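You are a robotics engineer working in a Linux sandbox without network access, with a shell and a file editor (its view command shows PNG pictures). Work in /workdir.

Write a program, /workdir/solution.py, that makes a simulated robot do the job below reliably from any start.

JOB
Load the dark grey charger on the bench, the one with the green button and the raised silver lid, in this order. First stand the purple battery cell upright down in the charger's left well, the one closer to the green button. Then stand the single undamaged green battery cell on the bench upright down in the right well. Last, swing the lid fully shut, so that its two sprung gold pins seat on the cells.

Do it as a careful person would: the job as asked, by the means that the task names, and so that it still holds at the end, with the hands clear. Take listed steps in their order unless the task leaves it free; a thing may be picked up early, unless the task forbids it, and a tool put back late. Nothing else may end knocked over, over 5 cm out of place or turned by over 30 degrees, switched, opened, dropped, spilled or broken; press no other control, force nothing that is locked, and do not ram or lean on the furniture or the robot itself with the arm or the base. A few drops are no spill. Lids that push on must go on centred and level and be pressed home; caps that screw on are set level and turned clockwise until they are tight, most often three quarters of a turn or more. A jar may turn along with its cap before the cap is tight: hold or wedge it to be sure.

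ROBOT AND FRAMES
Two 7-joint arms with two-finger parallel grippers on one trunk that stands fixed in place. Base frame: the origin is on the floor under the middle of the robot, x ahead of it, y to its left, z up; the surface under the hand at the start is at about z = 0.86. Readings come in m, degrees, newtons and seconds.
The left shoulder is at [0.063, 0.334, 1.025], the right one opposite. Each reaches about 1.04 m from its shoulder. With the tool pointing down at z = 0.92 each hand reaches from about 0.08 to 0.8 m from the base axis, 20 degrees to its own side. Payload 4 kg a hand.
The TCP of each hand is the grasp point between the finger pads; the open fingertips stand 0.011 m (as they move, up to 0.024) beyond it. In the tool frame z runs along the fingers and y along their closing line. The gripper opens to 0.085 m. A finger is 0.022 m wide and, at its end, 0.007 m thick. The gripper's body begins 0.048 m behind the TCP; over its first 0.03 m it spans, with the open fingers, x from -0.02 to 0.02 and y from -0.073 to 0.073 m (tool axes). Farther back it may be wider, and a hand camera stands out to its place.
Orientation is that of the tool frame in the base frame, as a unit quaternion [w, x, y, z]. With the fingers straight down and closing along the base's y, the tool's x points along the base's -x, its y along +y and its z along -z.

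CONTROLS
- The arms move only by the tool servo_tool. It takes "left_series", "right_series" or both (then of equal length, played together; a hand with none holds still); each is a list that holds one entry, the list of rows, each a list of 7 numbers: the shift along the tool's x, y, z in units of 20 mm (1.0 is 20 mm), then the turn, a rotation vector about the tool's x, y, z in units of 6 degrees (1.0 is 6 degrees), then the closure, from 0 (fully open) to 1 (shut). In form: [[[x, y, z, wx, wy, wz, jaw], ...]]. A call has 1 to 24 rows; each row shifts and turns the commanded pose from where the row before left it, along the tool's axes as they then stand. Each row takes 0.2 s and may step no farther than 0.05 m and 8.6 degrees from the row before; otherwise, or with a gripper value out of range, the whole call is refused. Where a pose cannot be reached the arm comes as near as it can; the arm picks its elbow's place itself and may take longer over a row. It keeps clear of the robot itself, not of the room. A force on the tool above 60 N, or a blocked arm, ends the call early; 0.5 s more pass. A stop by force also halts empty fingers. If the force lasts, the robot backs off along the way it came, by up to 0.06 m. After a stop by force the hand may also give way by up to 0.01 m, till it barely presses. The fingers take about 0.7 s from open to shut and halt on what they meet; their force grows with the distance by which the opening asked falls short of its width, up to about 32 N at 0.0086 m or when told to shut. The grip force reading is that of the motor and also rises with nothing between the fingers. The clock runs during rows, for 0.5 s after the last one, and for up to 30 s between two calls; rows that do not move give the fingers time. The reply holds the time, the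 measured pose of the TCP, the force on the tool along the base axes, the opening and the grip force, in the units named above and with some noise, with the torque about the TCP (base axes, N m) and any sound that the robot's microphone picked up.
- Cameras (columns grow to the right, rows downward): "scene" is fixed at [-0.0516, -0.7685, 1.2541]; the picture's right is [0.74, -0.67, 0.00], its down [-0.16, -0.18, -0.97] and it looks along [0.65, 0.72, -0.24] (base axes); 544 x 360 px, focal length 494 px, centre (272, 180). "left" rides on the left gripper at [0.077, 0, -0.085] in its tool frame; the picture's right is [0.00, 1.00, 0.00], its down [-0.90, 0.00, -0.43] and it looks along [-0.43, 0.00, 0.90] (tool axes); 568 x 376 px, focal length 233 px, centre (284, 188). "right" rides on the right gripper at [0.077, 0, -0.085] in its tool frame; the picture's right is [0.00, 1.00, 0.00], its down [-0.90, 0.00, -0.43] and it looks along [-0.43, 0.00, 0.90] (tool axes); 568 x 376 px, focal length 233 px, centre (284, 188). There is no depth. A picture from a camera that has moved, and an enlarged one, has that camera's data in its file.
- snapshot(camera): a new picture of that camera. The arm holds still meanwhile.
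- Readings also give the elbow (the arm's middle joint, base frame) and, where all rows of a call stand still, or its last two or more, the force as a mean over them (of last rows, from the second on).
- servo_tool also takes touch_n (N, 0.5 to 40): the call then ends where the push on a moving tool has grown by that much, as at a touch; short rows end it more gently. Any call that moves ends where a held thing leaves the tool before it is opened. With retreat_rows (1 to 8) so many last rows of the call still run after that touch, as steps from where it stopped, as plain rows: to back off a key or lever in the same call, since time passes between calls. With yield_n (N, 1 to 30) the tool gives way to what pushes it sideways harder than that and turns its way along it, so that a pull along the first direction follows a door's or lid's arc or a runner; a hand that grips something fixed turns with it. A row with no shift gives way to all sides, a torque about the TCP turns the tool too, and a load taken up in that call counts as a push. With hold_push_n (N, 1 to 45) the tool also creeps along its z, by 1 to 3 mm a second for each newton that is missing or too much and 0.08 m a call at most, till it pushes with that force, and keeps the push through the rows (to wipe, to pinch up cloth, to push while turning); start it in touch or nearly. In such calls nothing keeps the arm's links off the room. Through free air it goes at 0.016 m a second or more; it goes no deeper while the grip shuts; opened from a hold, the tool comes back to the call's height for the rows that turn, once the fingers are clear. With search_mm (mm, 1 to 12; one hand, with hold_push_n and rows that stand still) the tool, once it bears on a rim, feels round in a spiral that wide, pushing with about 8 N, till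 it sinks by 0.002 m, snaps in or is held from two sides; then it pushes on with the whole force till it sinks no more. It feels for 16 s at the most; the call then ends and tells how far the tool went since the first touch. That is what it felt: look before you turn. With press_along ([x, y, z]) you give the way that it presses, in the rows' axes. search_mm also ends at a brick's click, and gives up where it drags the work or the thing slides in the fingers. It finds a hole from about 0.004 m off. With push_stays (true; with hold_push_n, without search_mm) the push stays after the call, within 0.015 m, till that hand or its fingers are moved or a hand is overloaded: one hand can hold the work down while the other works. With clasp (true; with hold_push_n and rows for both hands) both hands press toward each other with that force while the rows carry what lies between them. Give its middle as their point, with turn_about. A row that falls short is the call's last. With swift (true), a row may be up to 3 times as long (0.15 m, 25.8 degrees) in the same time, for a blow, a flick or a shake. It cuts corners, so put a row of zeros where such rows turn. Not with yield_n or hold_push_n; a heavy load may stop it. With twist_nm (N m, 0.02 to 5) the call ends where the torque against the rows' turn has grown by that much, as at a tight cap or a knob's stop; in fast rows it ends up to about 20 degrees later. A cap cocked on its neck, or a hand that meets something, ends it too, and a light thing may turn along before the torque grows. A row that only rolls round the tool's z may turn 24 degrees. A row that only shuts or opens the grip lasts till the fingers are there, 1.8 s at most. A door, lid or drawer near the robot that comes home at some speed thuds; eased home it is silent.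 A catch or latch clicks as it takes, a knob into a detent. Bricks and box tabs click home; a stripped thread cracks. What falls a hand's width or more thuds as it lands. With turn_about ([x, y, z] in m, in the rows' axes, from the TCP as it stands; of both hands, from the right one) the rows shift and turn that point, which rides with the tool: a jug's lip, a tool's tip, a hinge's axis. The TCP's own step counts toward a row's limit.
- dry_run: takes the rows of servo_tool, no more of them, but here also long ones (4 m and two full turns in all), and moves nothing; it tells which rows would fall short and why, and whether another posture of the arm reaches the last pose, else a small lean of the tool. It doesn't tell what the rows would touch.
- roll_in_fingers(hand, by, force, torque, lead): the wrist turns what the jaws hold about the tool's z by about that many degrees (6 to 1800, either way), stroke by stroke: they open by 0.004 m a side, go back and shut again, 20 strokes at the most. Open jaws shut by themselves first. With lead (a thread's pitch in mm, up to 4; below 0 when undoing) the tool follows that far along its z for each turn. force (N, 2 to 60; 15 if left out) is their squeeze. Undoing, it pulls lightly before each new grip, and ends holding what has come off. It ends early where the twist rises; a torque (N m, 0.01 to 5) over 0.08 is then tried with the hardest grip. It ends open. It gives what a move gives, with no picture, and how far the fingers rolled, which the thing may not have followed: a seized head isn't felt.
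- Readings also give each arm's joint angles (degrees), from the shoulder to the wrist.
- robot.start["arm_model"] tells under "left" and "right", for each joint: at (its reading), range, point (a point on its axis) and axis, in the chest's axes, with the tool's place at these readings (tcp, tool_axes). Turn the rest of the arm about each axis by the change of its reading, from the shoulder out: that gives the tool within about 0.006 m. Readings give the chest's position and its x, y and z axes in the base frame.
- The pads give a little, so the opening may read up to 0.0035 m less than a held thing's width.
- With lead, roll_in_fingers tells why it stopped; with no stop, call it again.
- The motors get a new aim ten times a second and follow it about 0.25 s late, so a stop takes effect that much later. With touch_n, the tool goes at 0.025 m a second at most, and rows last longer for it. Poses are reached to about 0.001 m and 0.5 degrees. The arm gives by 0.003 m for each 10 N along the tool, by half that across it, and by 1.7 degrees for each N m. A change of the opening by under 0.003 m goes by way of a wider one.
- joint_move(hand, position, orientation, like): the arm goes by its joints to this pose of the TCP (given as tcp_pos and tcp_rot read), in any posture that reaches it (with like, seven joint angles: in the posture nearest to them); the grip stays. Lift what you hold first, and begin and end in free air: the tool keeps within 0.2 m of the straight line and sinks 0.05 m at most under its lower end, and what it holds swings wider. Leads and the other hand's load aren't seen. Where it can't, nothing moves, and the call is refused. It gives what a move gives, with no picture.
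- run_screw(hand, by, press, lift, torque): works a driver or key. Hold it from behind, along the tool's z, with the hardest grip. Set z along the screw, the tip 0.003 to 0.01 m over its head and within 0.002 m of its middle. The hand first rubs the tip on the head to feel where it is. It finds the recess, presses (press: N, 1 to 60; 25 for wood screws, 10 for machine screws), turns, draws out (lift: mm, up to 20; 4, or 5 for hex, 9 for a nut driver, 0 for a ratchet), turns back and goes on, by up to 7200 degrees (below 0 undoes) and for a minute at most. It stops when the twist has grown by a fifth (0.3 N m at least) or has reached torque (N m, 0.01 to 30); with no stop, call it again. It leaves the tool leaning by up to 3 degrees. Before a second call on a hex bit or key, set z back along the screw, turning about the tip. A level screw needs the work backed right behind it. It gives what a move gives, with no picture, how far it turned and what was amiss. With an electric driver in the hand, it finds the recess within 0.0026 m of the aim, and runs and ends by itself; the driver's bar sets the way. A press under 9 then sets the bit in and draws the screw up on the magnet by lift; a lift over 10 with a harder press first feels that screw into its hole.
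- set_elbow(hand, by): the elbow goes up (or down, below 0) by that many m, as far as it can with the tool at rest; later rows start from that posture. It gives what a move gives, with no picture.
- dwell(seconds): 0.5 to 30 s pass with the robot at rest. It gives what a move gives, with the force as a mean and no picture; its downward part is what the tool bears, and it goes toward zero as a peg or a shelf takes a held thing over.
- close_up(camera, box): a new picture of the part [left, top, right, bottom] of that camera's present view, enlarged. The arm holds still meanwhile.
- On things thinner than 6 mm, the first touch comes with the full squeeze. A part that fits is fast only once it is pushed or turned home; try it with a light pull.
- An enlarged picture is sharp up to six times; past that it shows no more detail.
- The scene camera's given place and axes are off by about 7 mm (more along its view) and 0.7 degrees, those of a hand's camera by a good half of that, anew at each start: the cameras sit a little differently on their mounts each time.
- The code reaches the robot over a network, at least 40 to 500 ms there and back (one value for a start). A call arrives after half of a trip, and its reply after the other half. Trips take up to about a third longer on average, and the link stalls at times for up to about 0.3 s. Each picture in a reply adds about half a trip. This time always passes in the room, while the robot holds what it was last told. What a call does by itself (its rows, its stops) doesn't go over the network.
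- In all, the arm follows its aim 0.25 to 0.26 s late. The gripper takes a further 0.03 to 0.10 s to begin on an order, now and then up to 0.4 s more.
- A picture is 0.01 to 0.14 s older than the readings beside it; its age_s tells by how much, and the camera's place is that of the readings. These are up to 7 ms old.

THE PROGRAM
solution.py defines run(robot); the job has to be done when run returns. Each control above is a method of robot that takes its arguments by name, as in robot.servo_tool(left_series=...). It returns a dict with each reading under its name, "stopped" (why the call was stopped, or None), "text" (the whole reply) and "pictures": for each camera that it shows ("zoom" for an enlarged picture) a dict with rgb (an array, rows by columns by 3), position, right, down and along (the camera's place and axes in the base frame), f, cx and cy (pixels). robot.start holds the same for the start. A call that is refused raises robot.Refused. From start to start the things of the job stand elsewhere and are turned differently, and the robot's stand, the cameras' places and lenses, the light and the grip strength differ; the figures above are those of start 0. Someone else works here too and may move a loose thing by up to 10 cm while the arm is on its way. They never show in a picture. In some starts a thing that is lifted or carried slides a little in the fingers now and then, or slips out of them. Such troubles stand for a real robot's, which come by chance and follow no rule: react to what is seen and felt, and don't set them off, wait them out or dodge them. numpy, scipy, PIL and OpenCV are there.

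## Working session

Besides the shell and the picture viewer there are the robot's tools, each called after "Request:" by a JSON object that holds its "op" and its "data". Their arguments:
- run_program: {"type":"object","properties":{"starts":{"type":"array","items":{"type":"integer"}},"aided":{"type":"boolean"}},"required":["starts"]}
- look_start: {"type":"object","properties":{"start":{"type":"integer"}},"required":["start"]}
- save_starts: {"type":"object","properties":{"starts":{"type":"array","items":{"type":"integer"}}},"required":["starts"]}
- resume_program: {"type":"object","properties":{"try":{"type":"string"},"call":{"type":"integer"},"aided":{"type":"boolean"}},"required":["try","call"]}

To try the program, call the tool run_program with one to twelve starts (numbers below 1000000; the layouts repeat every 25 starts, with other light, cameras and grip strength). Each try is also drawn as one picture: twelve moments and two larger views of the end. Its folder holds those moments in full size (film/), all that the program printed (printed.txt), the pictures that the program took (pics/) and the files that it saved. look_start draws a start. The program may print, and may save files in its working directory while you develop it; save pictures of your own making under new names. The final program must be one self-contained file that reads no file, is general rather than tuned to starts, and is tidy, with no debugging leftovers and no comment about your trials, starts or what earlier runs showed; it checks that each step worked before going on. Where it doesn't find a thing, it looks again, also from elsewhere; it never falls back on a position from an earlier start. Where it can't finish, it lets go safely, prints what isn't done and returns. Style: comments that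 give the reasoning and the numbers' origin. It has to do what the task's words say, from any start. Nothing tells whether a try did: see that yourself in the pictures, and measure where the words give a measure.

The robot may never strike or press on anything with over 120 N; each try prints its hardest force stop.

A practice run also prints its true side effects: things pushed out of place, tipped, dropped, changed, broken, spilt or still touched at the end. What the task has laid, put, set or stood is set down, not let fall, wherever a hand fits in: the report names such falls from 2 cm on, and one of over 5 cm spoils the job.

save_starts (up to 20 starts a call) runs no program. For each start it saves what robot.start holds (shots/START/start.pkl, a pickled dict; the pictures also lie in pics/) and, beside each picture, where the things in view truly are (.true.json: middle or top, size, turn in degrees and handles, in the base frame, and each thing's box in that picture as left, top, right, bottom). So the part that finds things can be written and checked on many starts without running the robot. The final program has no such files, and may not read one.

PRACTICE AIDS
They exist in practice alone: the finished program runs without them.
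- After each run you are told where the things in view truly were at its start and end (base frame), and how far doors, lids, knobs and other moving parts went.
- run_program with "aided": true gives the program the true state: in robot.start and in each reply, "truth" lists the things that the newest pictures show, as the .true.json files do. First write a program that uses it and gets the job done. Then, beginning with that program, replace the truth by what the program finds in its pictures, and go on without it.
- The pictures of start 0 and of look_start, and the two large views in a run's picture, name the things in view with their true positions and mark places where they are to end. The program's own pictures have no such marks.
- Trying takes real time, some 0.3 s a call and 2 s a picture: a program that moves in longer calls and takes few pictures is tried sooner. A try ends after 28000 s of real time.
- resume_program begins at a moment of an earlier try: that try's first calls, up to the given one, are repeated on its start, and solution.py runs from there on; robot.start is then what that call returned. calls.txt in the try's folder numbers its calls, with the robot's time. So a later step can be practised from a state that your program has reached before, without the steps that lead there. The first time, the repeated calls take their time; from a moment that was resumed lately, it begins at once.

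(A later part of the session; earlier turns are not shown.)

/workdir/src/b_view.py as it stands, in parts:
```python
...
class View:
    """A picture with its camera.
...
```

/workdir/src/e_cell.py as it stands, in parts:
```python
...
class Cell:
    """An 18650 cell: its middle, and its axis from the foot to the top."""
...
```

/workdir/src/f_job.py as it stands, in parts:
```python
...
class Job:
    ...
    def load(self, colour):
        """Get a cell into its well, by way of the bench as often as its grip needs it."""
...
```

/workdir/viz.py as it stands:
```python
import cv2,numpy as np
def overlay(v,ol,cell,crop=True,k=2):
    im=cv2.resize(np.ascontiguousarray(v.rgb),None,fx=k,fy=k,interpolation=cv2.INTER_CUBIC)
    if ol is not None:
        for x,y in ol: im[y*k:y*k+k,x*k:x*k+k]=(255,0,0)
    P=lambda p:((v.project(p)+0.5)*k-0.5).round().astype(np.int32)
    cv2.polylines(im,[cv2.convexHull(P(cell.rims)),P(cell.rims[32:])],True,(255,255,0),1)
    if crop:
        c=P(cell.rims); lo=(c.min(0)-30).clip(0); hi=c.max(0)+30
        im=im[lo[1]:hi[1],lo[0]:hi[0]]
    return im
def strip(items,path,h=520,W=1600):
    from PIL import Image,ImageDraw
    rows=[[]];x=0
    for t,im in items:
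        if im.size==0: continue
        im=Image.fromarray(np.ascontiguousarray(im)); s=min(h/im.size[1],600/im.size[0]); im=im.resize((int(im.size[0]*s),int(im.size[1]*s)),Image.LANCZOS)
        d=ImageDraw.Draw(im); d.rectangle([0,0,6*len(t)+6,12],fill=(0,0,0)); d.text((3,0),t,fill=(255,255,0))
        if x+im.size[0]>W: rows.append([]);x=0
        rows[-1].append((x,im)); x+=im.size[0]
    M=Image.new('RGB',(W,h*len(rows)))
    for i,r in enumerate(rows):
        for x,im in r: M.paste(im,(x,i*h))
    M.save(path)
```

Request:
{"op": "run_program", "data": {"starts": [25,26], "aided": true}}

```text
start 25: the program ran to its end; ended at 216 s after 168 calls; force stops 0; side effects: none; picture: runs/015_start25/film.png
truly, at the start (base frame, m): purple battery cell middle [0.406, -0.136, 0.892], turned 25.0 degrees; left charger well top [0.63, -0.205, 0.872], turned 180.0 degrees; green battery cell middle [0.287, -0.214, 0.892], turned -109.0 degrees; right charger well top [0.63, -0.245, 0.872], turned 180.0 degrees; charger lid middle [0.717, -0.225, 1.004], turned to 100.0 degrees (shut 0.0, open 100.0); marker pen middle [0.574, 0.05, 0.869], turned -96.0 degrees; module tray middle [0.406, 0.26, 0.87], turned 180.0 degrees; charger start button middle [0.605, -0.116, 0.904], slid to -0.0 (shut 0.0, open 0.004); scan button middle [0.626, 0.19, 0.89], slid to -0.0 (shut 0.0, open 0.004); code reader middle [0.632, 0.19, 0.876], turned 180.0 degrees; insulating tape middle [0.674, 0.05, 0.869], turned 180.0 degrees; charger mode switch middle [0.662, -0.129, 0.912], turned to 0.0 degrees (shut -60.0, open 60.0); kitchen scale tare button middle [0.553, 0.355, 0.879], slid to -0.0 (shut 0.0, open 0.002); tin lid middle [0.53, -0.7, 1.068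], turned -90.0 degrees
truly, at the end (base frame, m): purple battery cell middle [0.629, -0.205, 0.904], turned 26.0 degrees; left charger well top [0.63, -0.205, 0.872], turned 180.0 degrees; green battery cell middle [0.63, -0.245, 0.904], turned -109.0 degrees; right charger well top [0.63, -0.245, 0.872], turned 180.0 degrees; charger lid middle [0.649, -0.225, 0.954], turned to -0.0 degrees (shut 0.0, open 100.0); charger start button middle [0.605, -0.116, 0.904], slid to -0.0 (shut 0.0, open 0.004); module tray middle [0.406, 0.26, 0.87], turned 180.0 degrees; marker pen middle [0.574, 0.05, 0.869], turned -96.0 degrees; kitchen scale tare button middle [0.553, 0.355, 0.879], slid to -0.0 (shut 0.0, open 0.002); charger mode switch middle [0.662, -0.129, 0.912], turned to 0.0 degrees (shut -60.0, open 60.0); kitchen scale middle [0.639, 0.41, 0.869], turned -90.0 degrees
truly, parts that move: charger lid turns from 0 (shut) to 100 (open) degrees: 100 at the start, -0 to 100 on the way, -0 at the end; charger start button slides from 0 (shut) to 4 (open) mm: -0 at the start, -0 to -0 on the way, -0 at the end; scan button slides from 0 (shut) to 4 (open) mm: -0 at the start, -0 to -0 on the way, -0 at the end; charger mode switch turns from -60 (shut) to 60 (open) degrees: 0 at the start, 0 to 0 on the way, 0 at the end; kitchen scale tare button slides from 0 (shut) to 2 (open) mm: -0 at the start, -0 to -0 on the way, -0 at the end; charger right contact pin slides from 0 (shut) to 4 (open) mm: -0 at the start, -0 to 2.5 on the way, 2.4 at the end; charger left contact pin slides from 0 (shut) to 4 (open) mm: -0 at the start, -0 to 2.5 on the way, 2.4 at the end

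start 26: the program ran to its end; ended at 201 s after 166 calls; force stops 0; side effects: none; picture: runs/015_start26/film.png
truly, at the start (base frame, m): purple battery cell middle [0.552, 0.063, 0.892], turned -164.0 degrees; left charger well top [0.68, -0.055, 0.872], turned 180.0 degrees; green battery cell middle [0.541, -0.001, 0.892], turned 63.0 degrees; right charger well top [0.68, -0.095, 0.872], turned 180.0 degrees; charger lid middle [0.767, -0.075, 1.004], turned to 100.0 degrees (shut 0.0, open 100.0); charger start button middle [0.655, 0.034, 0.904], slid to -0.0 (shut 0.0, open 0.004); charger mode switch middle [0.712, 0.021, 0.912], turned to 0.0 degrees (shut -60.0, open 60.0)
truly, at the end (base frame, m): purple battery cell middle [0.681, -0.055, 0.904], turned -144.0 degrees; left charger well top [0.68, -0.055, 0.872], turned 180.0 degrees; green battery cell middle [0.68, -0.095, 0.904], turned 63.0 degrees; right charger well top [0.68, -0.095, 0.872], turned 180.0 degrees; charger lid middle [0.699, -0.075, 0.954], turned to -0.0 degrees (shut 0.0, open 100.0); module tray middle [0.562, 0.452, 0.87], turned 180.0 degrees; charger start button middle [0.655, 0.034, 0.904], slid to -0.0 (shut 0.0, open 0.004); charger mode switch middle [0.712, 0.021, 0.912], turned to 0.0 degrees (shut -60.0, open 60.0)
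truly, parts that move: charger lid turns from 0 (shut) to 100 (open) degrees: 100 at the start, -0 to 100 on the way, -0 at the end; charger start button slides from 0 (shut) to 4 (open) mm: -0 at the start, -0 to -0 on the way, -0 at the end; charger mode switch turns from -60 (shut) to 60 (open) degrees: 0 at the start, 0 to 0 on the way, 0 at the end; charger right contact pin slides from 0 (shut) to 4 (open) mm: -0 at the start, -0 to 2.5 on the way, 2.4 at the end; charger left contact pin slides from 0 (shut) to 4 (open) mm: -0 at the start, -0 to 2.4 on the way, 2.4 at the end; scan button slides from 0 (shut) to 4 (open) mm: -0 at the start, -0 to -0 on the way, -0 at the end
```

```bash
cd /workdir && cut -c1-170 runs/015_start26/log.txt | grep -v '< travel True'; cat runs/015_start2*/printed.txt
```

```text
  3    5.6  > find_charger 
  3    5.6   > travel  Pose([ 360.  -80. 1170.],0,18)
  6    7.0   > travel  Pose([ 637.5  -81.5 1090. ],0,18)
  9   10.2   > travel  Pose([ 644.1  -78.6 1090. ],0,18)
 12   11.7   > travel  Pose([684.1 -78.6 985. ],0,18)
 15   13.8   > travel  Pose([ 654.1  -78.6 1000. ],0,35)
 18   15.7   > travel  Pose([ 634.1 -118.6 1000. ],-70,5)
 21   19.1   charger [679.9 -74.4 900. ] -0.33 [ 3.6 -3.5 -5.7] [-2.   0.9  2.3] 0.048
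 21   19.1  > find_cell  purple
 21   19.1   > travel  Pose([ 360.  -80. 1170.],0,18)
 24   22.9   > inspect  purple Cell([554.6  64.3 892.5] ax [  0.   0. 100.] tilt 0.0)
 24   22.9    > travel  Pose([ 554.6   64.3 1000. ],0,18)
 28   26.4    fit Cell([552.1  63.9 892.5] ax [  0.   0. 100.] tilt 0.0) 0.95 err [0.1 0.9 0.5] tilt 0
 28   26.4    fit Cell([568.3  63.2 869.1] ax [100.  -6.  -0.] tilt 90.0) 0.41 err [ 16.3   0.2 -22.9] tilt 0
 28   26.4   < inspect Cell([552.1  63.9 892.5] ax [  0.   0. 100.] tilt 0.0)
 28   26.4  < find_cell Cell([552.1  63.9 892.5] ax [  0.   0. 100.] tilt 0.0)
 28   26.4  > pick  purple Cell([552.1  63.9 892.5] ax [  0.   0. 100.] tilt 0.0)
 28   26.4   > go_above  purple Cell([552.1  63.9 892.5] ax [  0.   0. 100.] tilt 0.0)
 29   29.3    > travel  Pose([ 552.1   63.9 1001. ],-20,18)
 31   30.8   < go_above Pose([552.1  63.9 921. ],-20,18)
 31   30.8   > look_again  purple Cell([552.1  63.9 892.5] ax [  0.   0. 100.] tilt 0.0) 0.008
 32   30.8    fit Cell([552.   63.5 892.5] ax [  0.   0. 100.] tilt 0.0) 0.99 err [-0.   0.5  0.5] tilt 0
 32   30.8   < look_again Cell([552.   63.5 892.5] ax [  0.   0. 100.] tilt 0.0)
 34   36.0   servo {'touch_n': 4} [552.   64.3 921.2] F [-1.  -0.3 -0.5] 0.0453 
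 34   36.0   > look_again  purple Cell([552.   63.5 892.5] ax [  0.   0. 100.] tilt 0.0) 0.005
 35   36.0    fit Cell([551.8  63.6 892.5] ax [  0.   0. 100.] tilt 0.0) 0.98 err [-0.2  0.6  0.5] tilt 0
 35   36.0   < look_again Cell([551.8  63.6 892.5] ax [  0.   0. 100.] tilt 0.0)
 36   37.6  > insert  purple
 36   37.6   > travel  Pose([ 680.   -54.4 1036.2],-0,18)
 39   41.0   > grip_has_changed  purple
 40   41.0    fit Cell([ 680.6  -54.7 1006.9] ax [ -0.  -0. 100.] tilt 0.2) 1.00 err [-0.4  1.3 -0.1] tilt 0
 40   41.0   < grip_has_changed False
 41   44.9   servo {'touch_n': 3} [678.6 -53.5 967.9] F [-0.1 -0.3 -1.2] 0.0184 
 42   45.7   > grip_has_changed  purple
 43   45.7    fit Cell([679.4 -53.1 940.5] ax [  1.  -0. 100.] tilt 0.3) 1.00 err [-0.6  0.9  0.5] tilt 0
 43   45.7   < grip_has_changed True
 43   45.7   > travel  Pose([ 680.1  -55.4 1036.2],-0,18)
 46   48.8   > grip_has_changed  purple
 47   48.8    fit Cell([ 681.   -54.7 1007.8] ax [  2.   0. 100.] tilt 1.2) 0.95 err [0.  1.3 0.8] tilt 0
 47   48.8   < grip_has_changed False
 48   52.6   servo {'touch_n': 3} [680.8 -54.5 969.6] F [-0.1 -0.5  0.2] 0.0184 
 52   56.3   > grip_has_changed  purple
 53   56.3    fit Cell([680.7 -54.7 940.6] ax [ -2.   1. 100.] tilt 1.0) 1.00 err [-1.3  0.3  0.6] tilt 1
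 53   56.3   < grip_has_changed False
 54   58.7   servo {'touch_n': 3} [680.7 -55.9 961.5] F [-0.3  0.1  0.4] 0.0184 stopped in row 5 (right hand): the force on the tool changed by as much as was asked; the 
 55   66.1   servo {'hold_push_n': 5, 'search_mm': 5} [678.9 -55.8 933.6] F [ 0.5 -0.5  0.1] 0.0184 stopped in row 5 (right hand): it sank and bears again, or is held fro
 55   66.1   > let_go  purple 0.026
 57   68.9  < insert True
 57   68.9  > is_seated  purple
 57   68.9   > travel  Pose([ 680.   -54.4 1023. ],-0,18)
 64   73.7   fit Cell([679.8 -53.9 904.5] ax [ -1.   0. 100.] tilt 0.4) 1.00 err [-0.2  1.1  0.5] tilt 0
 64   73.7  < is_seated True
 64   73.7  > find_cell  green
 65   75.5   > travel  Pose([ 360.  -80. 1170.],0,18)
 72   82.5   > inspect  green Cell([570.3   7.3 859.1] ax [  8.  -0. 100.] tilt 4.5)
 72   82.5    > travel  Pose([ 570.3    7.3 1000. ],0,18)
 80   89.6    fit Cell([541.2  -0.1 892.5] ax [  0.   0. 100.] tilt 0.0) 0.90 err [0.2 0.9 0.5] tilt 0
 80   89.6    fit Cell([559.5  -0.6 869.1] ax [100.  -4.   0.] tilt 90.0) 0.48 err [ 18.5   0.4 -22.9] tilt 0
 80   89.6   < inspect Cell([541.2  -0.1 892.5] ax [  0.   0. 100.] tilt 0.0)
 80   89.6  < find_cell Cell([541.2  -0.1 892.5] ax [  0.   0. 100.] tilt 0.0)
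 80   89.6  > pick  green Cell([541.2  -0.1 892.5] ax [  0.   0. 100.] tilt 0.0)
 80   89.6   > go_above  green Cell([541.2  -0.1 892.5] ax [  0.   0. 100.] tilt 0.0)
 81   92.0    > travel  Pose([ 541.2   -0.1 1001. ],-0,18)
 87   96.7   < go_above Pose([541.2  -0.1 921. ],-0,18)
 87   96.7   > look_again  green Cell([541.2  -0.1 892.5] ax [  0.   0. 100.] tilt 0.0) 0.008
 88   96.7    fit Cell([540.7  -0.3 892.5] ax [  0.   0. 100.] tilt 0.0) 0.91 err [-0.3  0.7  0.5] tilt 0
 88   96.7   < look_again Cell([540.7  -0.3 892.5] ax [  0.   0. 100.] tilt 0.0)
 90  101.9   servo {'touch_n': 4} [541.9   0.  920.2] F [-0.4  0.8 -0.1] 0.0453 
 94  105.6   > look_again  green Cell([540.7  -0.3 892.5] ax [  0.   0. 100.] tilt 0.0) 0.005
 95  105.6    fit Cell([540.6  -0.3 892.5] ax [  0.   0. 100.] tilt 0.0) 0.96 err [-0.4  0.7  0.5] tilt 0
 95  105.6   < look_again Cell([540.6  -0.3 892.5] ax [  0.   0. 100.] tilt 0.0)
 96  107.2  > insert  green
 96  107.2   > travel  Pose([ 680.4  -94.4 1035.4],-0,18)
104  115.5   > grip_has_changed  green
105  115.5    fit Cell([ 680.2  -93.  1007.7] ax [ -1.  -2. 100.] tilt 1.2) 1.00 err [-0.8  1.  -0.3] tilt 1
105  115.5   < grip_has_changed False
106  119.3   servo {'touch_n': 3} [681.5 -92.2 967.4] F [ 0.4  0.3 -0.7] 0.0181 
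110  123.1   > grip_has_changed  green
111  123.1    fit Cell([680.4 -94.4 940.1] ax [  1.  -3. 100.] tilt 1.7) 1.00 err [-0.6  0.6  0.1] tilt 1
111  123.1   < grip_has_changed False
112  125.3   servo {'touch_n': 3} [680.2 -93.9 960.3] F [ 0.7 -1.4 -0.4] 0.0181 stopped in row 5 (right hand): the force on the tool changed by as much as was asked; the 
113  131.6   servo {'hold_push_n': 5, 'search_mm': 5} [680.  -96.6 932.7] F [-0.5  0.7  0.6] 0.0181 stopped in row 5 (right hand): it sank and bears again, or is held fro
113  131.6   > let_go  green 0.026
115  134.4  < insert True
115  134.4  > is_seated  green
115  134.4   > travel  Pose([ 679.8  -94.4 1023. ],-0,18)
122  139.2   fit Cell([679.6 -94.  905.7] ax [ -1.  -0. 100.] tilt 0.5) 1.00 err [-0.4  1.   1.7] tilt 0
122  139.2  < is_seated True
122  139.2  > is_seated  purple
122  139.2   > travel  Pose([ 680.   -54.4 1023. ],-0,18)
129  144.7   fit Cell([679.9 -53.8 904.6] ax [ -1.   0. 100.] tilt 0.3) 1.00 err [-0.1  1.2  0.6] tilt 0
129  144.7  < is_seated True
130  146.5  > travel  Pose([ 639.9  -74.2 1090. ],-0,18)
137  151.7  lid angle 100
137  151.7  > swing_lid  100
137  151.7   > travel  Pose([ 730.4  -74.7 1106. ],-0,40)
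144  161.5   servo {'touch_n': 5} [ 784.9  -74.6 1040.3] F [ 0.1  0.  -1. ] 0.0852 
153  179.1  > press_lid  30
156  186.6   servo {'touch_n': 12} [ 654.3  -75.5 1016.1] F [ 0.8 -0.6  0.4] 0.0 
157  189.0   servo {'touch_n': 12} [ 654.1  -74.7 1012. ] F [-1.2  0.6  0.1] 0.0 heard: click | stopped in row 8 (right hand): the force on the tool changed by as much as
159  193.1   servo {'touch_n': 2} [ 654.3  -74.8 1012.2] F [0.4 0.5 0.9] 0.0 stopped in row 13 (right hand): the force on the tool changed by as much as was asked; the co
160  194.3  > travel  Pose([ 360.  -80. 1170.],0,18)
166  201.4  cpu 4.6
```

View /workdir/runs/015_start26/film.png

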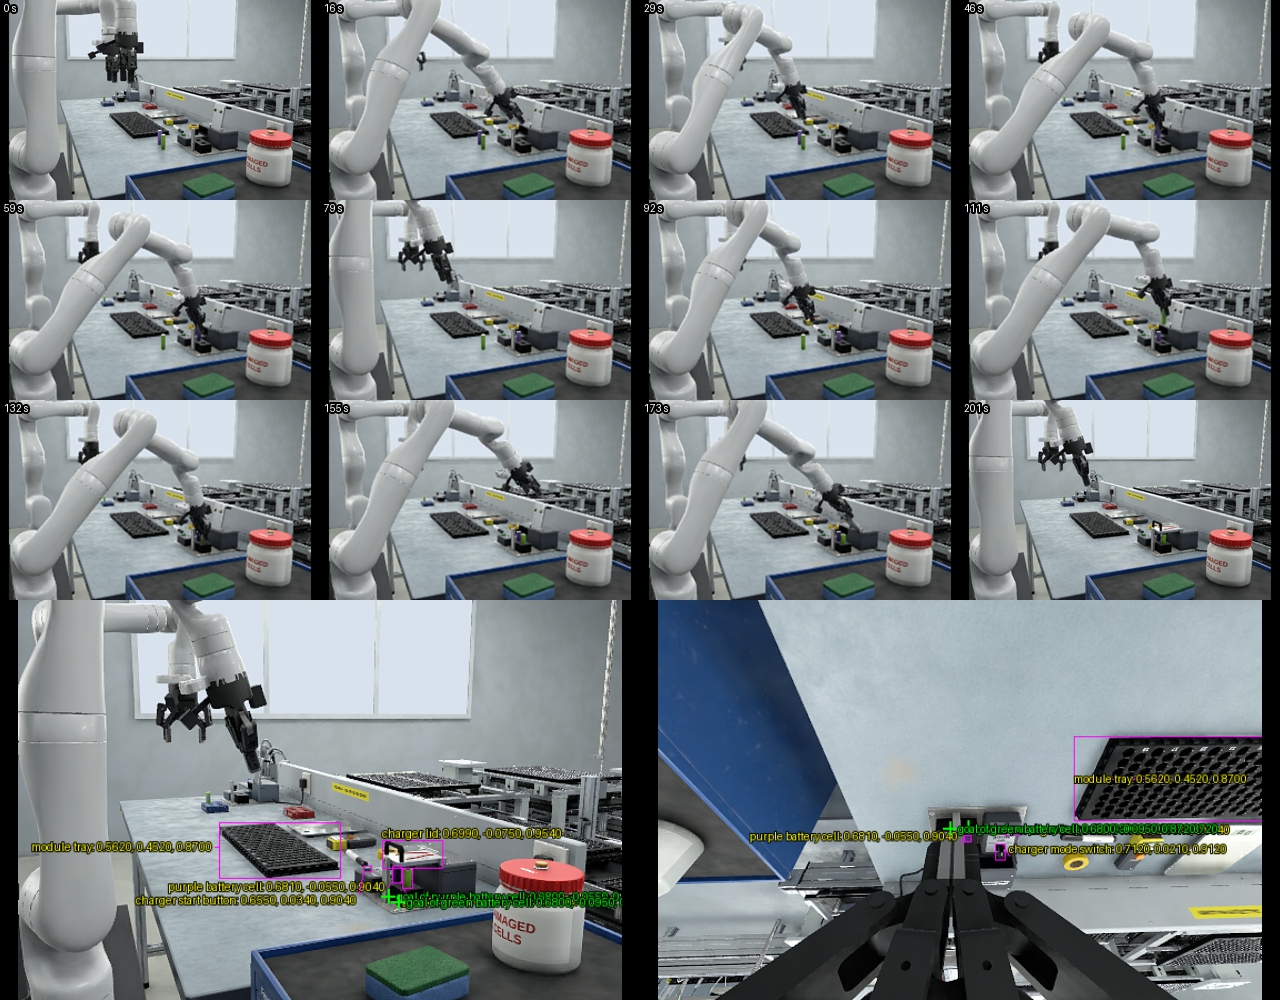

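```bash
cd /workdir && grep -E "servo|changed (True|False)|charger \[" runs/015_start25/log.txt | cut -c1-150; grep -o "stopped in row 5.*" runs/015_start26/calls.txt | head -3; sed -n 52,58p runs/015_start26/calls.txt | cut -c1-300
```

```text
 21   32.8   charger [ 630.3 -224.8  900.8] 1.16 [2.1 0.3 1.1] [ 1.2  2.4 -5.6] 0.084
 34   48.6   servo {'touch_n': 4} [ 407.1 -135.5  921.5] F [ 0.2 -0.2 -0.4] 0.045 
 40   54.0   < grip_has_changed True
 43   55.7   < grip_has_changed False
 44   59.6   servo {'touch_n': 3} [ 629.7 -204.4  970. ] F [ 0.1 -1.1  0.8] 0.018 
 48   62.5   < grip_has_changed True
 52   65.2   < grip_has_changed False
 53   69.0   servo {'touch_n': 3} [ 635.3 -205.4  967.5] F [ 0.3  0.2 -0.7] 0.018 
 55   69.9   < grip_has_changed False
 56   71.9   servo {'touch_n': 3} [ 635.5 -205.1  962.3] F [ 0.9 -0.3  0.7] 0.018 stopped in row 4 (right hand): the force on the tool changed by as m
 57   80.8   servo {'hold_push_n': 5, 'search_mm': 5} [ 633.6 -203.9  934.3] F [-0.5 -0.7  1. ] 0.018 stopped in row 5 (right hand): it sank and bears
 88  113.7   servo {'touch_n': 4} [ 287.8 -215.   921.4] F [ 0.   0.8 -0.7] 0.0451 
 99  124.6   < grip_has_changed True
102  126.4   < grip_has_changed False
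103  130.3   servo {'touch_n': 3} [ 628.3 -246.7  970.1] F [ 0.6  0.3 -0.8] 0.0185 
106  132.1   < grip_has_changed True
110  134.7   < grip_has_changed False
111  138.6   servo {'touch_n': 3} [ 632.2 -247.9  970.1] F [-0.6 -0.5 -0.9] 0.0185 
113  139.4   < grip_has_changed False
114  141.6   servo {'touch_n': 3} [ 630.9 -245.4  962.2] F [ 0.4 -0.2  0.8] 0.0185 stopped in row 5 (right hand): the force on the tool changed by as 
115  149.3   servo {'hold_push_n': 5, 'search_mm': 5} [ 629.2 -244.3  934.6] F [0.9 0.5 1. ] 0.0185 stopped in row 5 (right hand): it sank and bears a
146  179.1   servo {'touch_n': 5} [ 735.4 -225.2 1040.9] F [-0.1  0.9  0.3] 0.0853 
158  201.6   servo {'touch_n': 12} [ 604.2 -225.  1016.2] F [-0.1 -0.8 -0.7] 0.0 
159  204.0   servo {'touch_n': 12} [ 603.1 -225.  1011.9] F [-0.1 -0.2  0.7] 0.0 heard: click | stopped in row 8 (right hand): the force on the tool c
161  208.4   servo {'touch_n': 2} [ 604.3 -224.9 1012. ] F [ 0.  -1.2  0.8] 0.0 stopped in row 13 (right hand): the force on the tool changed by as mu
52 56.3 s servo_tool
53 56.5 s close_up
54 58.7 s servo_tool
55 66.1 s servo_tool
56 67.2 s servo_tool
57 68.9 s servo_tool
58 69.1 s dry_run
```

```bash
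cd /workdir && sed -n '/> insert  purple/,/let_go/p' runs/015_start25/log.txt | cut -c1-150 | grep -v '< travel'; cat > showfits.py <<'E'
import sys,pickle
from viz import *
from src._load import load as L
exec(L('abcde'))
def show(run,calls=None,path='pics/m.png',h=420,best=True):
    F=pickle.load(open(f'runs/{run}/fits.pkl','rb')); by={}
    for f in F:
        if calls and not calls[0]<=f[0]<=calls[1]: continue
        if f[0] not in by or f[7]>by[f[0]][7]: by[f[0]]=f
    return [(f'{n} {s:.2f}',overlay(View(p,m,cast),ol,Cell(c,a))) for n,p,cast,m,ol,c,a,s,sp,tr in by.values()]
if __name__=='__main__':
    strip(show(sys.argv[1],(int(sys.argv[2]),int(sys.argv[3])) if len(sys.argv)>2 else None),'pics/m.png',420)
E
sed -i 's/cell.rims\[32:\]/cell.rims[64:96]/' viz.py; python3 showfits.py 015_start25
```

```text
 36   50.3  > insert  purple
 36   50.3   > travel  Pose([ 630.3 -204.8 1036.5],1,18)
 39   54.0   > grip_has_changed  purple
 40   54.0    fit Cell([ 631.6 -204.8 1006.6] ax [  2.   1. 100.] tilt 1.2) 0.93 err [ 1.6  0.2 -0.4] tilt 0
 40   54.0   < grip_has_changed True
 40   54.0   > travel  Pose([ 629.7 -204.7 1037.8],1,19)
 42   55.7   > grip_has_changed  purple
 43   55.7    fit Cell([ 627.5 -203.4 1010.2] ax [ -3.   1. 100.] tilt 1.8) 0.98 err [-0.5  0.6  1.2] tilt 1
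 43   55.7   < grip_has_changed False
 44   59.6   servo {'touch_n': 3} [ 629.7 -204.4  970. ] F [ 0.1 -1.1  0.8] 0.018 
 47   62.5   > grip_has_changed  purple
 48   62.5    fit Cell([ 626.3 -204.5  943.1] ax [ -6.   1. 100.] tilt 3.7) 1.00 err [-2.7  0.5  2.1] tilt 1
 48   62.5   < grip_has_changed True
 48   62.5   > travel  Pose([ 635.3 -205.  1035.3],1,15)
 51   65.2   > grip_has_changed  purple
 52   65.2    fit Cell([ 629.7 -204.  1008.8] ax [ -0.   2. 100.] tilt 1.0) 0.98 err [-2.3  0.   1.8] tilt 3
 52   65.2   < grip_has_changed False
 53   69.0   servo {'touch_n': 3} [ 635.3 -205.4  967.5] F [ 0.3  0.2 -0.7] 0.018 
 54   69.9   > grip_has_changed  purple
 55   69.9    fit Cell([ 630.2 -204.7  941.9] ax [ -1.   1. 100.] tilt 0.9) 1.00 err [-2.8  0.3  1.9] tilt 3
 55   69.9   < grip_has_changed False
 56   71.9   servo {'touch_n': 3} [ 635.5 -205.1  962.3] F [ 0.9 -0.3  0.7] 0.018 stopped in row 4 (right hand): the force on the tool changed by as m
 57   80.8   servo {'hold_push_n': 5, 'search_mm': 5} [ 633.6 -203.9  934.3] F [-0.5 -0.7  1. ] 0.018 stopped in row 5 (right hand): it sank and bears
 57   80.8   > let_go  purple 0.026
```

View /workdir/pics/m.png

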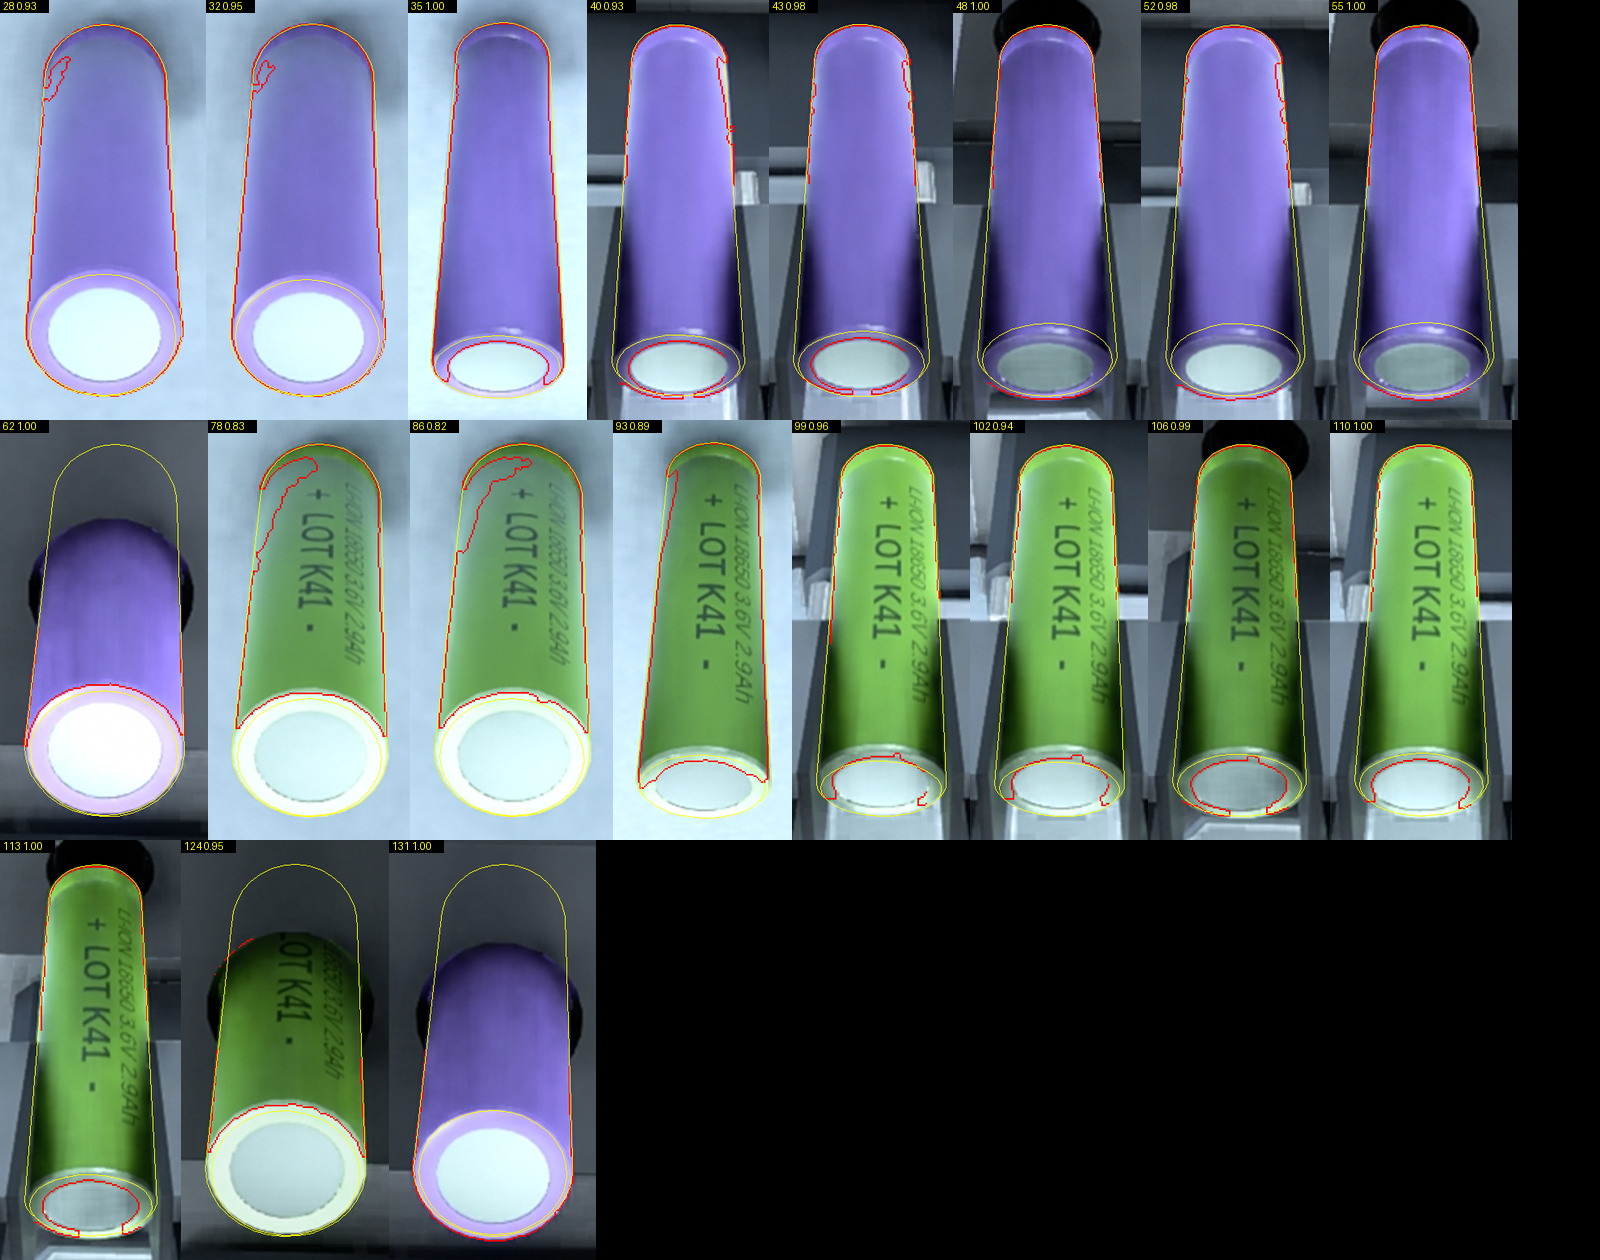

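```bash
cd /workdir && ls && wc -l src/*.py && cat mk.py && cat src/a_head.py src/b_view.py src/c_arm.py
```

```text
cal.pkl
dev
ds.py
kin.py
lib0.py
lib1.py
lib2.py
meas.py
mk.py
mont.py
o1
o2
pics
runs
shots
showfits.py
solution.py
src
src_old
start0
stats.py
summ.py
t2.py
t3.py
t4.py
t_cell.py
t_charger.py
t_held.py
viz.py
    6 src/_load.py
   56 src/a_head.py
   91 src/b_view.py
  146 src/c_arm.py
  138 src/d_charger.py
  122 src/e_cell.py
  488 src/f_job.py
 1047 total
import sys
from src._load import load
parts=sys.argv[1]; extra=''.join(open(f).read() for f in sys.argv[2:])
open('solution.py','w').write(load(None if parts=='all' else parts)+extra)
"""Load the charger: purple cell left, green cell right, then shut the lid.

The right arm does all the work, guided by the camera on its hand. Lengths are
in m, angles in degrees, forces in N, places in the base frame unless said.
"""

from functools import cached_property
from itertools import product
from typing import NamedTuple

import cv2
import numpy as np
from scipy.optimize import least_squares
from scipy.spatial.transform import Rotation

UP = np.array([0.0, 0.0, 1.0])
BENCH_GUESS = 0.86      # from the task's text; the pictures of the charger refine it


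class Setback(Exception):
    """A step has not worked and may be tried again; the text says what was amiss."""


class GiveUp(Exception):
    """A step has failed for good."""


def vec(*values):
    return np.array(values, float)


def unit(vector):
    return vector / np.linalg.norm(vector, axis=-1, keepdims=True)


def distance(first, second):
    return np.linalg.norm(first - second, axis=-1)


def ring(count):
    """Level unit vectors, evenly spread round the circle."""
    angles = np.linspace(0, 2 * np.pi, count, endpoint=False)
    return np.c_[np.cos(angles), np.sin(angles), np.zeros(count)]


def turn(rotation_vector):
    return cv2.Rodrigues(np.radians(rotation_vector))[0]


def turn_between(first, second):
    """The rotation vector, in the axes of `first`, that leads to `second`."""
    return Rotation.from_matrix(first.T @ second).as_rotvec(degrees=True)


def angle_of(across, along):
    return np.degrees(np.arctan2(across, along))


# ----------------------------------------------------------------------- pictures

# Hue range and least saturation of the coloured things, once the picture is
# balanced so that the bench is grey. Their hues then lie near 266, 86, 132 and
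# 40; the bounds run about half way to the next colour at the bench.
COLOURS = {"purple": (243, 305, 0.15), "green": (66, 112, 0.15),
           "button": (115, 165, 0.3), "gold": (22, 60, 0.3)}


class View:
    """A picture with its camera.

    `mount` corrects the camera's place and axes, `cast` its colours.
    """

    def __init__(self, picture, mount=np.zeros(6), cast=np.ones(3)):
        self.picture, self.rgb, self.cast = picture, picture["rgb"], cast
        axes = np.array([picture["right"], picture["down"], picture["along"]]).T
        self.origin = picture["position"] + axes @ mount[:3]
        self.axes = axes @ turn(mount[3:])
        self.focal = picture["f"]
        # Pixel n covers the picture coordinates from n to n + 1.
        self.centre = vec(picture["cx"], picture["cy"]) - 0.5
        self.size = vec(self.rgb.shape[1], self.rgb.shape[0])

    @cached_property
    def balanced(self):
        return cv2.GaussianBlur((self.rgb / self.cast / 255).astype(np.float32), (0, 0), 0.7)

    @cached_property
    def grey(self):
        return self.balanced.mean(axis=2)

    def project(self, points):
        local = (points - self.origin) @ self.axes
        return self.centre + self.focal * local[..., :2] / np.maximum(local[..., 2:], 1e-3)

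    def shows(self, points):
        pixels = self.project(points)
        return ((pixels > 1) & (pixels < self.size - 2)).all(axis=-1)

    def on_level(self, pixels, height):
        """Where the pixels' rays meet the level plane at this height."""
        rays = (pixels - self.centre) / self.focal @ self.axes[:, :2].T + self.axes[:, 2]
        return self.origin + rays * (height - self.origin[2]) / rays[..., 2:]

    def scale(self, point):
        """Pixels per metre at a point."""
        return self.focal / max((point - self.origin) @ self.axes[:, 2], 1e-3)

    def sample(self, image, points):
        """The image's values at a two-dimensional array of points in space."""
        return cv2.remap(image, self.project(points).astype(np.float32), None, cv2.INTER_LINEAR,
                         borderMode=cv2.BORDER_REPLICATE)

    def outlines(self, colour):
        """The outlines, in pixels, of the patches of this colour; the largest first."""
        low, high, least = COLOURS[colour]
        hue, saturation, value = cv2.split(cv2.cvtColor(self.balanced, cv2.COLOR_RGB2HSV))
        chroma = saturation * value * ((hue > low) & (hue < high))
        # Near black the hue is only grain. A blurred edge lies where the chroma
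        # has fallen to half, whatever the brightness behind it.
        floor = np.maximum(0.04, cv2.dilate(chroma, np.ones((5, 5))) / 2)
        mask = ((saturation > least) & (chroma > floor)).astype(np.uint8)
        mask = cv2.morphologyEx(mask, cv2.MORPH_OPEN, np.ones((3, 3)))
        found, _ = cv2.findContours(mask, cv2.RETR_EXTERNAL, cv2.CHAIN_APPROX_NONE)
        return [outline[:, 0] for outline in sorted(found, key=cv2.contourArea, reverse=True)]


def colour_cast(rgb):
    """The bench's colour in a picture from above: the brighter pixels of its near half."""
    pixels = rgb[:len(rgb) // 2].reshape(-1, 3) + 1.0
    bright = pixels[pixels.mean(axis=1) >= np.median(pixels.mean(axis=1))]
    return np.median(bright / bright.mean(axis=1, keepdims=True), axis=0)


def hull_distance(corners, pixels):
    """How far each pixel lies outside (negative: inside) the convex hull of the corners."""
    hull = corners[cv2.convexHull(corners.astype(np.float32), returnPoints=False)[:, 0]]
    normals = unit((np.roll(hull, -1, axis=0) - hull) @ [[0, -1], [1, 0]])
    return (pixels @ normals.T - (hull * normals).sum(axis=1)).max(axis=1)


def clear_of(view, outline, *shapes):
    """The part of an outline that does not lie on these shapes, given by their corners."""
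    for corners in shapes:
        margin = 0.0005 * view.scale(corners.mean(axis=0))
        outline = outline[hull_distance(view.project(corners), outline) > margin]
    return outline


# --------------------------------------------------------------------------- arms

class Pose(NamedTuple):
    """The tool pointing down, with its tips leaning toward the heading.

    The closing line is level and across the heading; the camera is behind.
    """

    pos: np.ndarray
    heading: float
    lean: float

    @property
    def rot(self):
        return turn(self.heading * UP) @ turn([0, 180 - self.lean, 0])

    def shifted(self, shift):
        return self._replace(pos=self.pos + shift)

    def not_below(self, height):
        return self.shifted(max(0, height - self.pos[2]) * UP)

    def steps_to(self, goal, length, angle):
        """Evenly spaced poses up to the goal, no farther apart than this."""
        spin = np.hypot(goal.heading - self.heading, goal.lean - self.lean)
        count = int(max(distance(goal.pos, self.pos) / length, spin / angle)) + 1
        return [Pose(*(old + (new - old) * step / count for old, new in zip(self, goal)))
                for step in range(1, count + 1)]


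class Arm:
    """One arm with its camera. `pos` and `rot` are measured, `aim` is commanded."""

    OPEN = 0.085

    def __init__(self, robot, side):
        self.robot, self.side = robot, side
        self.closure = 0.0
        self.mount, self.cast = np.zeros(6), np.ones(3)
        self.aim = Pose(np.zeros(3), 0, 0)
        self.read(robot.start)
        self.aim_here()
        # The camera in the tool's axes, to tell beforehand what it will show.
        picture = dict(robot.start["pictures"][side])
        picture["position"] = picture["position"] - self.pos
        self.camera = picture | {key: self.rot.T @ picture[key]
                                 for key in ("position", "right", "down", "along")}

    def read(self, reply):
        self.rot = Rotation.from_quat(np.roll(reply[self.side + "_tcp_rot"], -1)).as_matrix()
        self.pos = np.array(reply[self.side + "_tcp_pos"])
        self.gap = reply[self.side + "_finger_gap"]
        self.text = reply["text"]

    def aim_here(self):
        """Reckon further rows from where the tool really is."""
        heading = angle_of(-self.rot[0, 1], self.rot[1, 1])
        heading += 360 * round((self.aim.heading - heading) / 360)
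        self.aim = Pose(self.pos, heading, angle_of(-self.rot[2, 0], -self.rot[2, 2]))

    def rows(self, poses):
        """A row to each pose, in the tool's units of 20 mm and 6 degrees."""
        return [[*(old.rot.T @ (new.pos - old.pos) / 0.02).tolist(),
                 *(turn_between(old.rot, new.rot) / 6).tolist(), self.closure]
                for old, new in zip([self.aim, *poses], poses)]

    def reaches(self, poses):
        reply = self.robot.dry_run(**{self.side + "_series": [self.rows(poses)]})
        return "fall short" not in reply["text"]

    def follow(self, poses, **options):
        """Go through the poses, 24 to a call. False if a call ended early."""
        for first in range(0, len(poses), 24):
            part = poses[first:first + 24]
            reply = self.robot.servo_tool(**{self.side + "_series": [self.rows(part)]}, **options)
            self.read(reply)
            self.aim = part[-1]
            if reply["stopped"] or "out of reach" in self.text:
                self.aim_here()
                return False
        return True

    def move(self, goal, step=0.035, **options):
        """A straight move; a row may be 0.05 m and 8.6 degrees at most."""
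        return self.follow(self.aim.steps_to(goal, step, 7), **options)

    def nudge(self, shift, **options):
        return self.move(self.aim.shifted(shift), **options)

    def settle(self, goal, tolerance):
        """Take out the few millimetres by which the joints stick short of their aim."""
        for _ in range(4):
            self.aim_here()
            error = goal.pos - self.pos
            if np.linalg.norm(error) < tolerance and np.linalg.norm(turn_between(self.rot, goal.rot)) < 1:
                break
            self.move(goal.shifted(-0.2 * error))

    def set_gap(self, gap):
        """Ask the fingers for an opening; 0 is the full squeeze."""
        closure = float(np.clip(1 - gap / self.OPEN, 0, 1))
        if closure != self.closure:
            self.closure = closure
            self.follow([self.aim])

    def swing(self, goal, posture):
        """Go by the joints, into the posture nearest to the given angles."""
        orientation = np.roll(Rotation.from_matrix(goal.rot).as_quat(), 1)
        self.read(self.robot.joint_move(hand=self.side, position=goal.pos.tolist(),
                                        orientation=orientation.tolist(), like=posture))
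        self.aim_here()

    def look(self):
        picture = self.robot.snapshot(camera=self.side)["pictures"][self.side]
        return View(picture, self.mount, self.cast)

    def zoom(self, points, margin):
        """An enlarged picture of these points and a margin round them."""
        view = View(self.camera, self.mount)
        points = (points - self.pos) @ self.rot
        pixels, border = view.project(points), margin * view.scale(points.mean(axis=0))
        low = np.clip(pixels.min(axis=0) - border, 0, view.size - 40)
        high = np.clip(pixels.max(axis=0) + border, low + 40, view.size)
        reply = self.robot.close_up(camera=self.side, box=[int(edge) for edge in (*low, *high)])
        return View(reply["pictures"]["zoom"], self.mount, self.cast)


def hand_points(gap):
    """Points all through the hand, in tool axes.

    Each box is one half of a part; the sizes are from the task's text and
    from side views of the hand.
    """
    pad = gap / 2
    boxes = [((-0.011, pad, -0.015), (0.011, pad + 0.014, 0.024)),      # finger
             ((-0.014, pad, -0.045), (0.014, pad + 0.035, -0.015)),     # its links
             ((-0.020, 0, -0.095), (0.020, 0.070, -0.045)),             # palm and knuckles
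             ((-0.052, 0, -0.095), (0.090, 0.020, -0.081)),             # plug and camera
             ((-0.052, 0, -0.120), (0.101, 0.020, -0.100)),
             ((-0.045, 0, -0.300), (0.045, 0.045, -0.100)),             # wrist
             ((0.035, 0, -0.175), (0.082, 0.050, -0.130))]              # its bracket
    half = np.array([point for box in boxes for point in product(
        *(np.linspace(low, high, int((high - low) / 0.012) + 2) for low, high in zip(*box)))])
    return np.r_[half, half * [1, -1, 1]]
```

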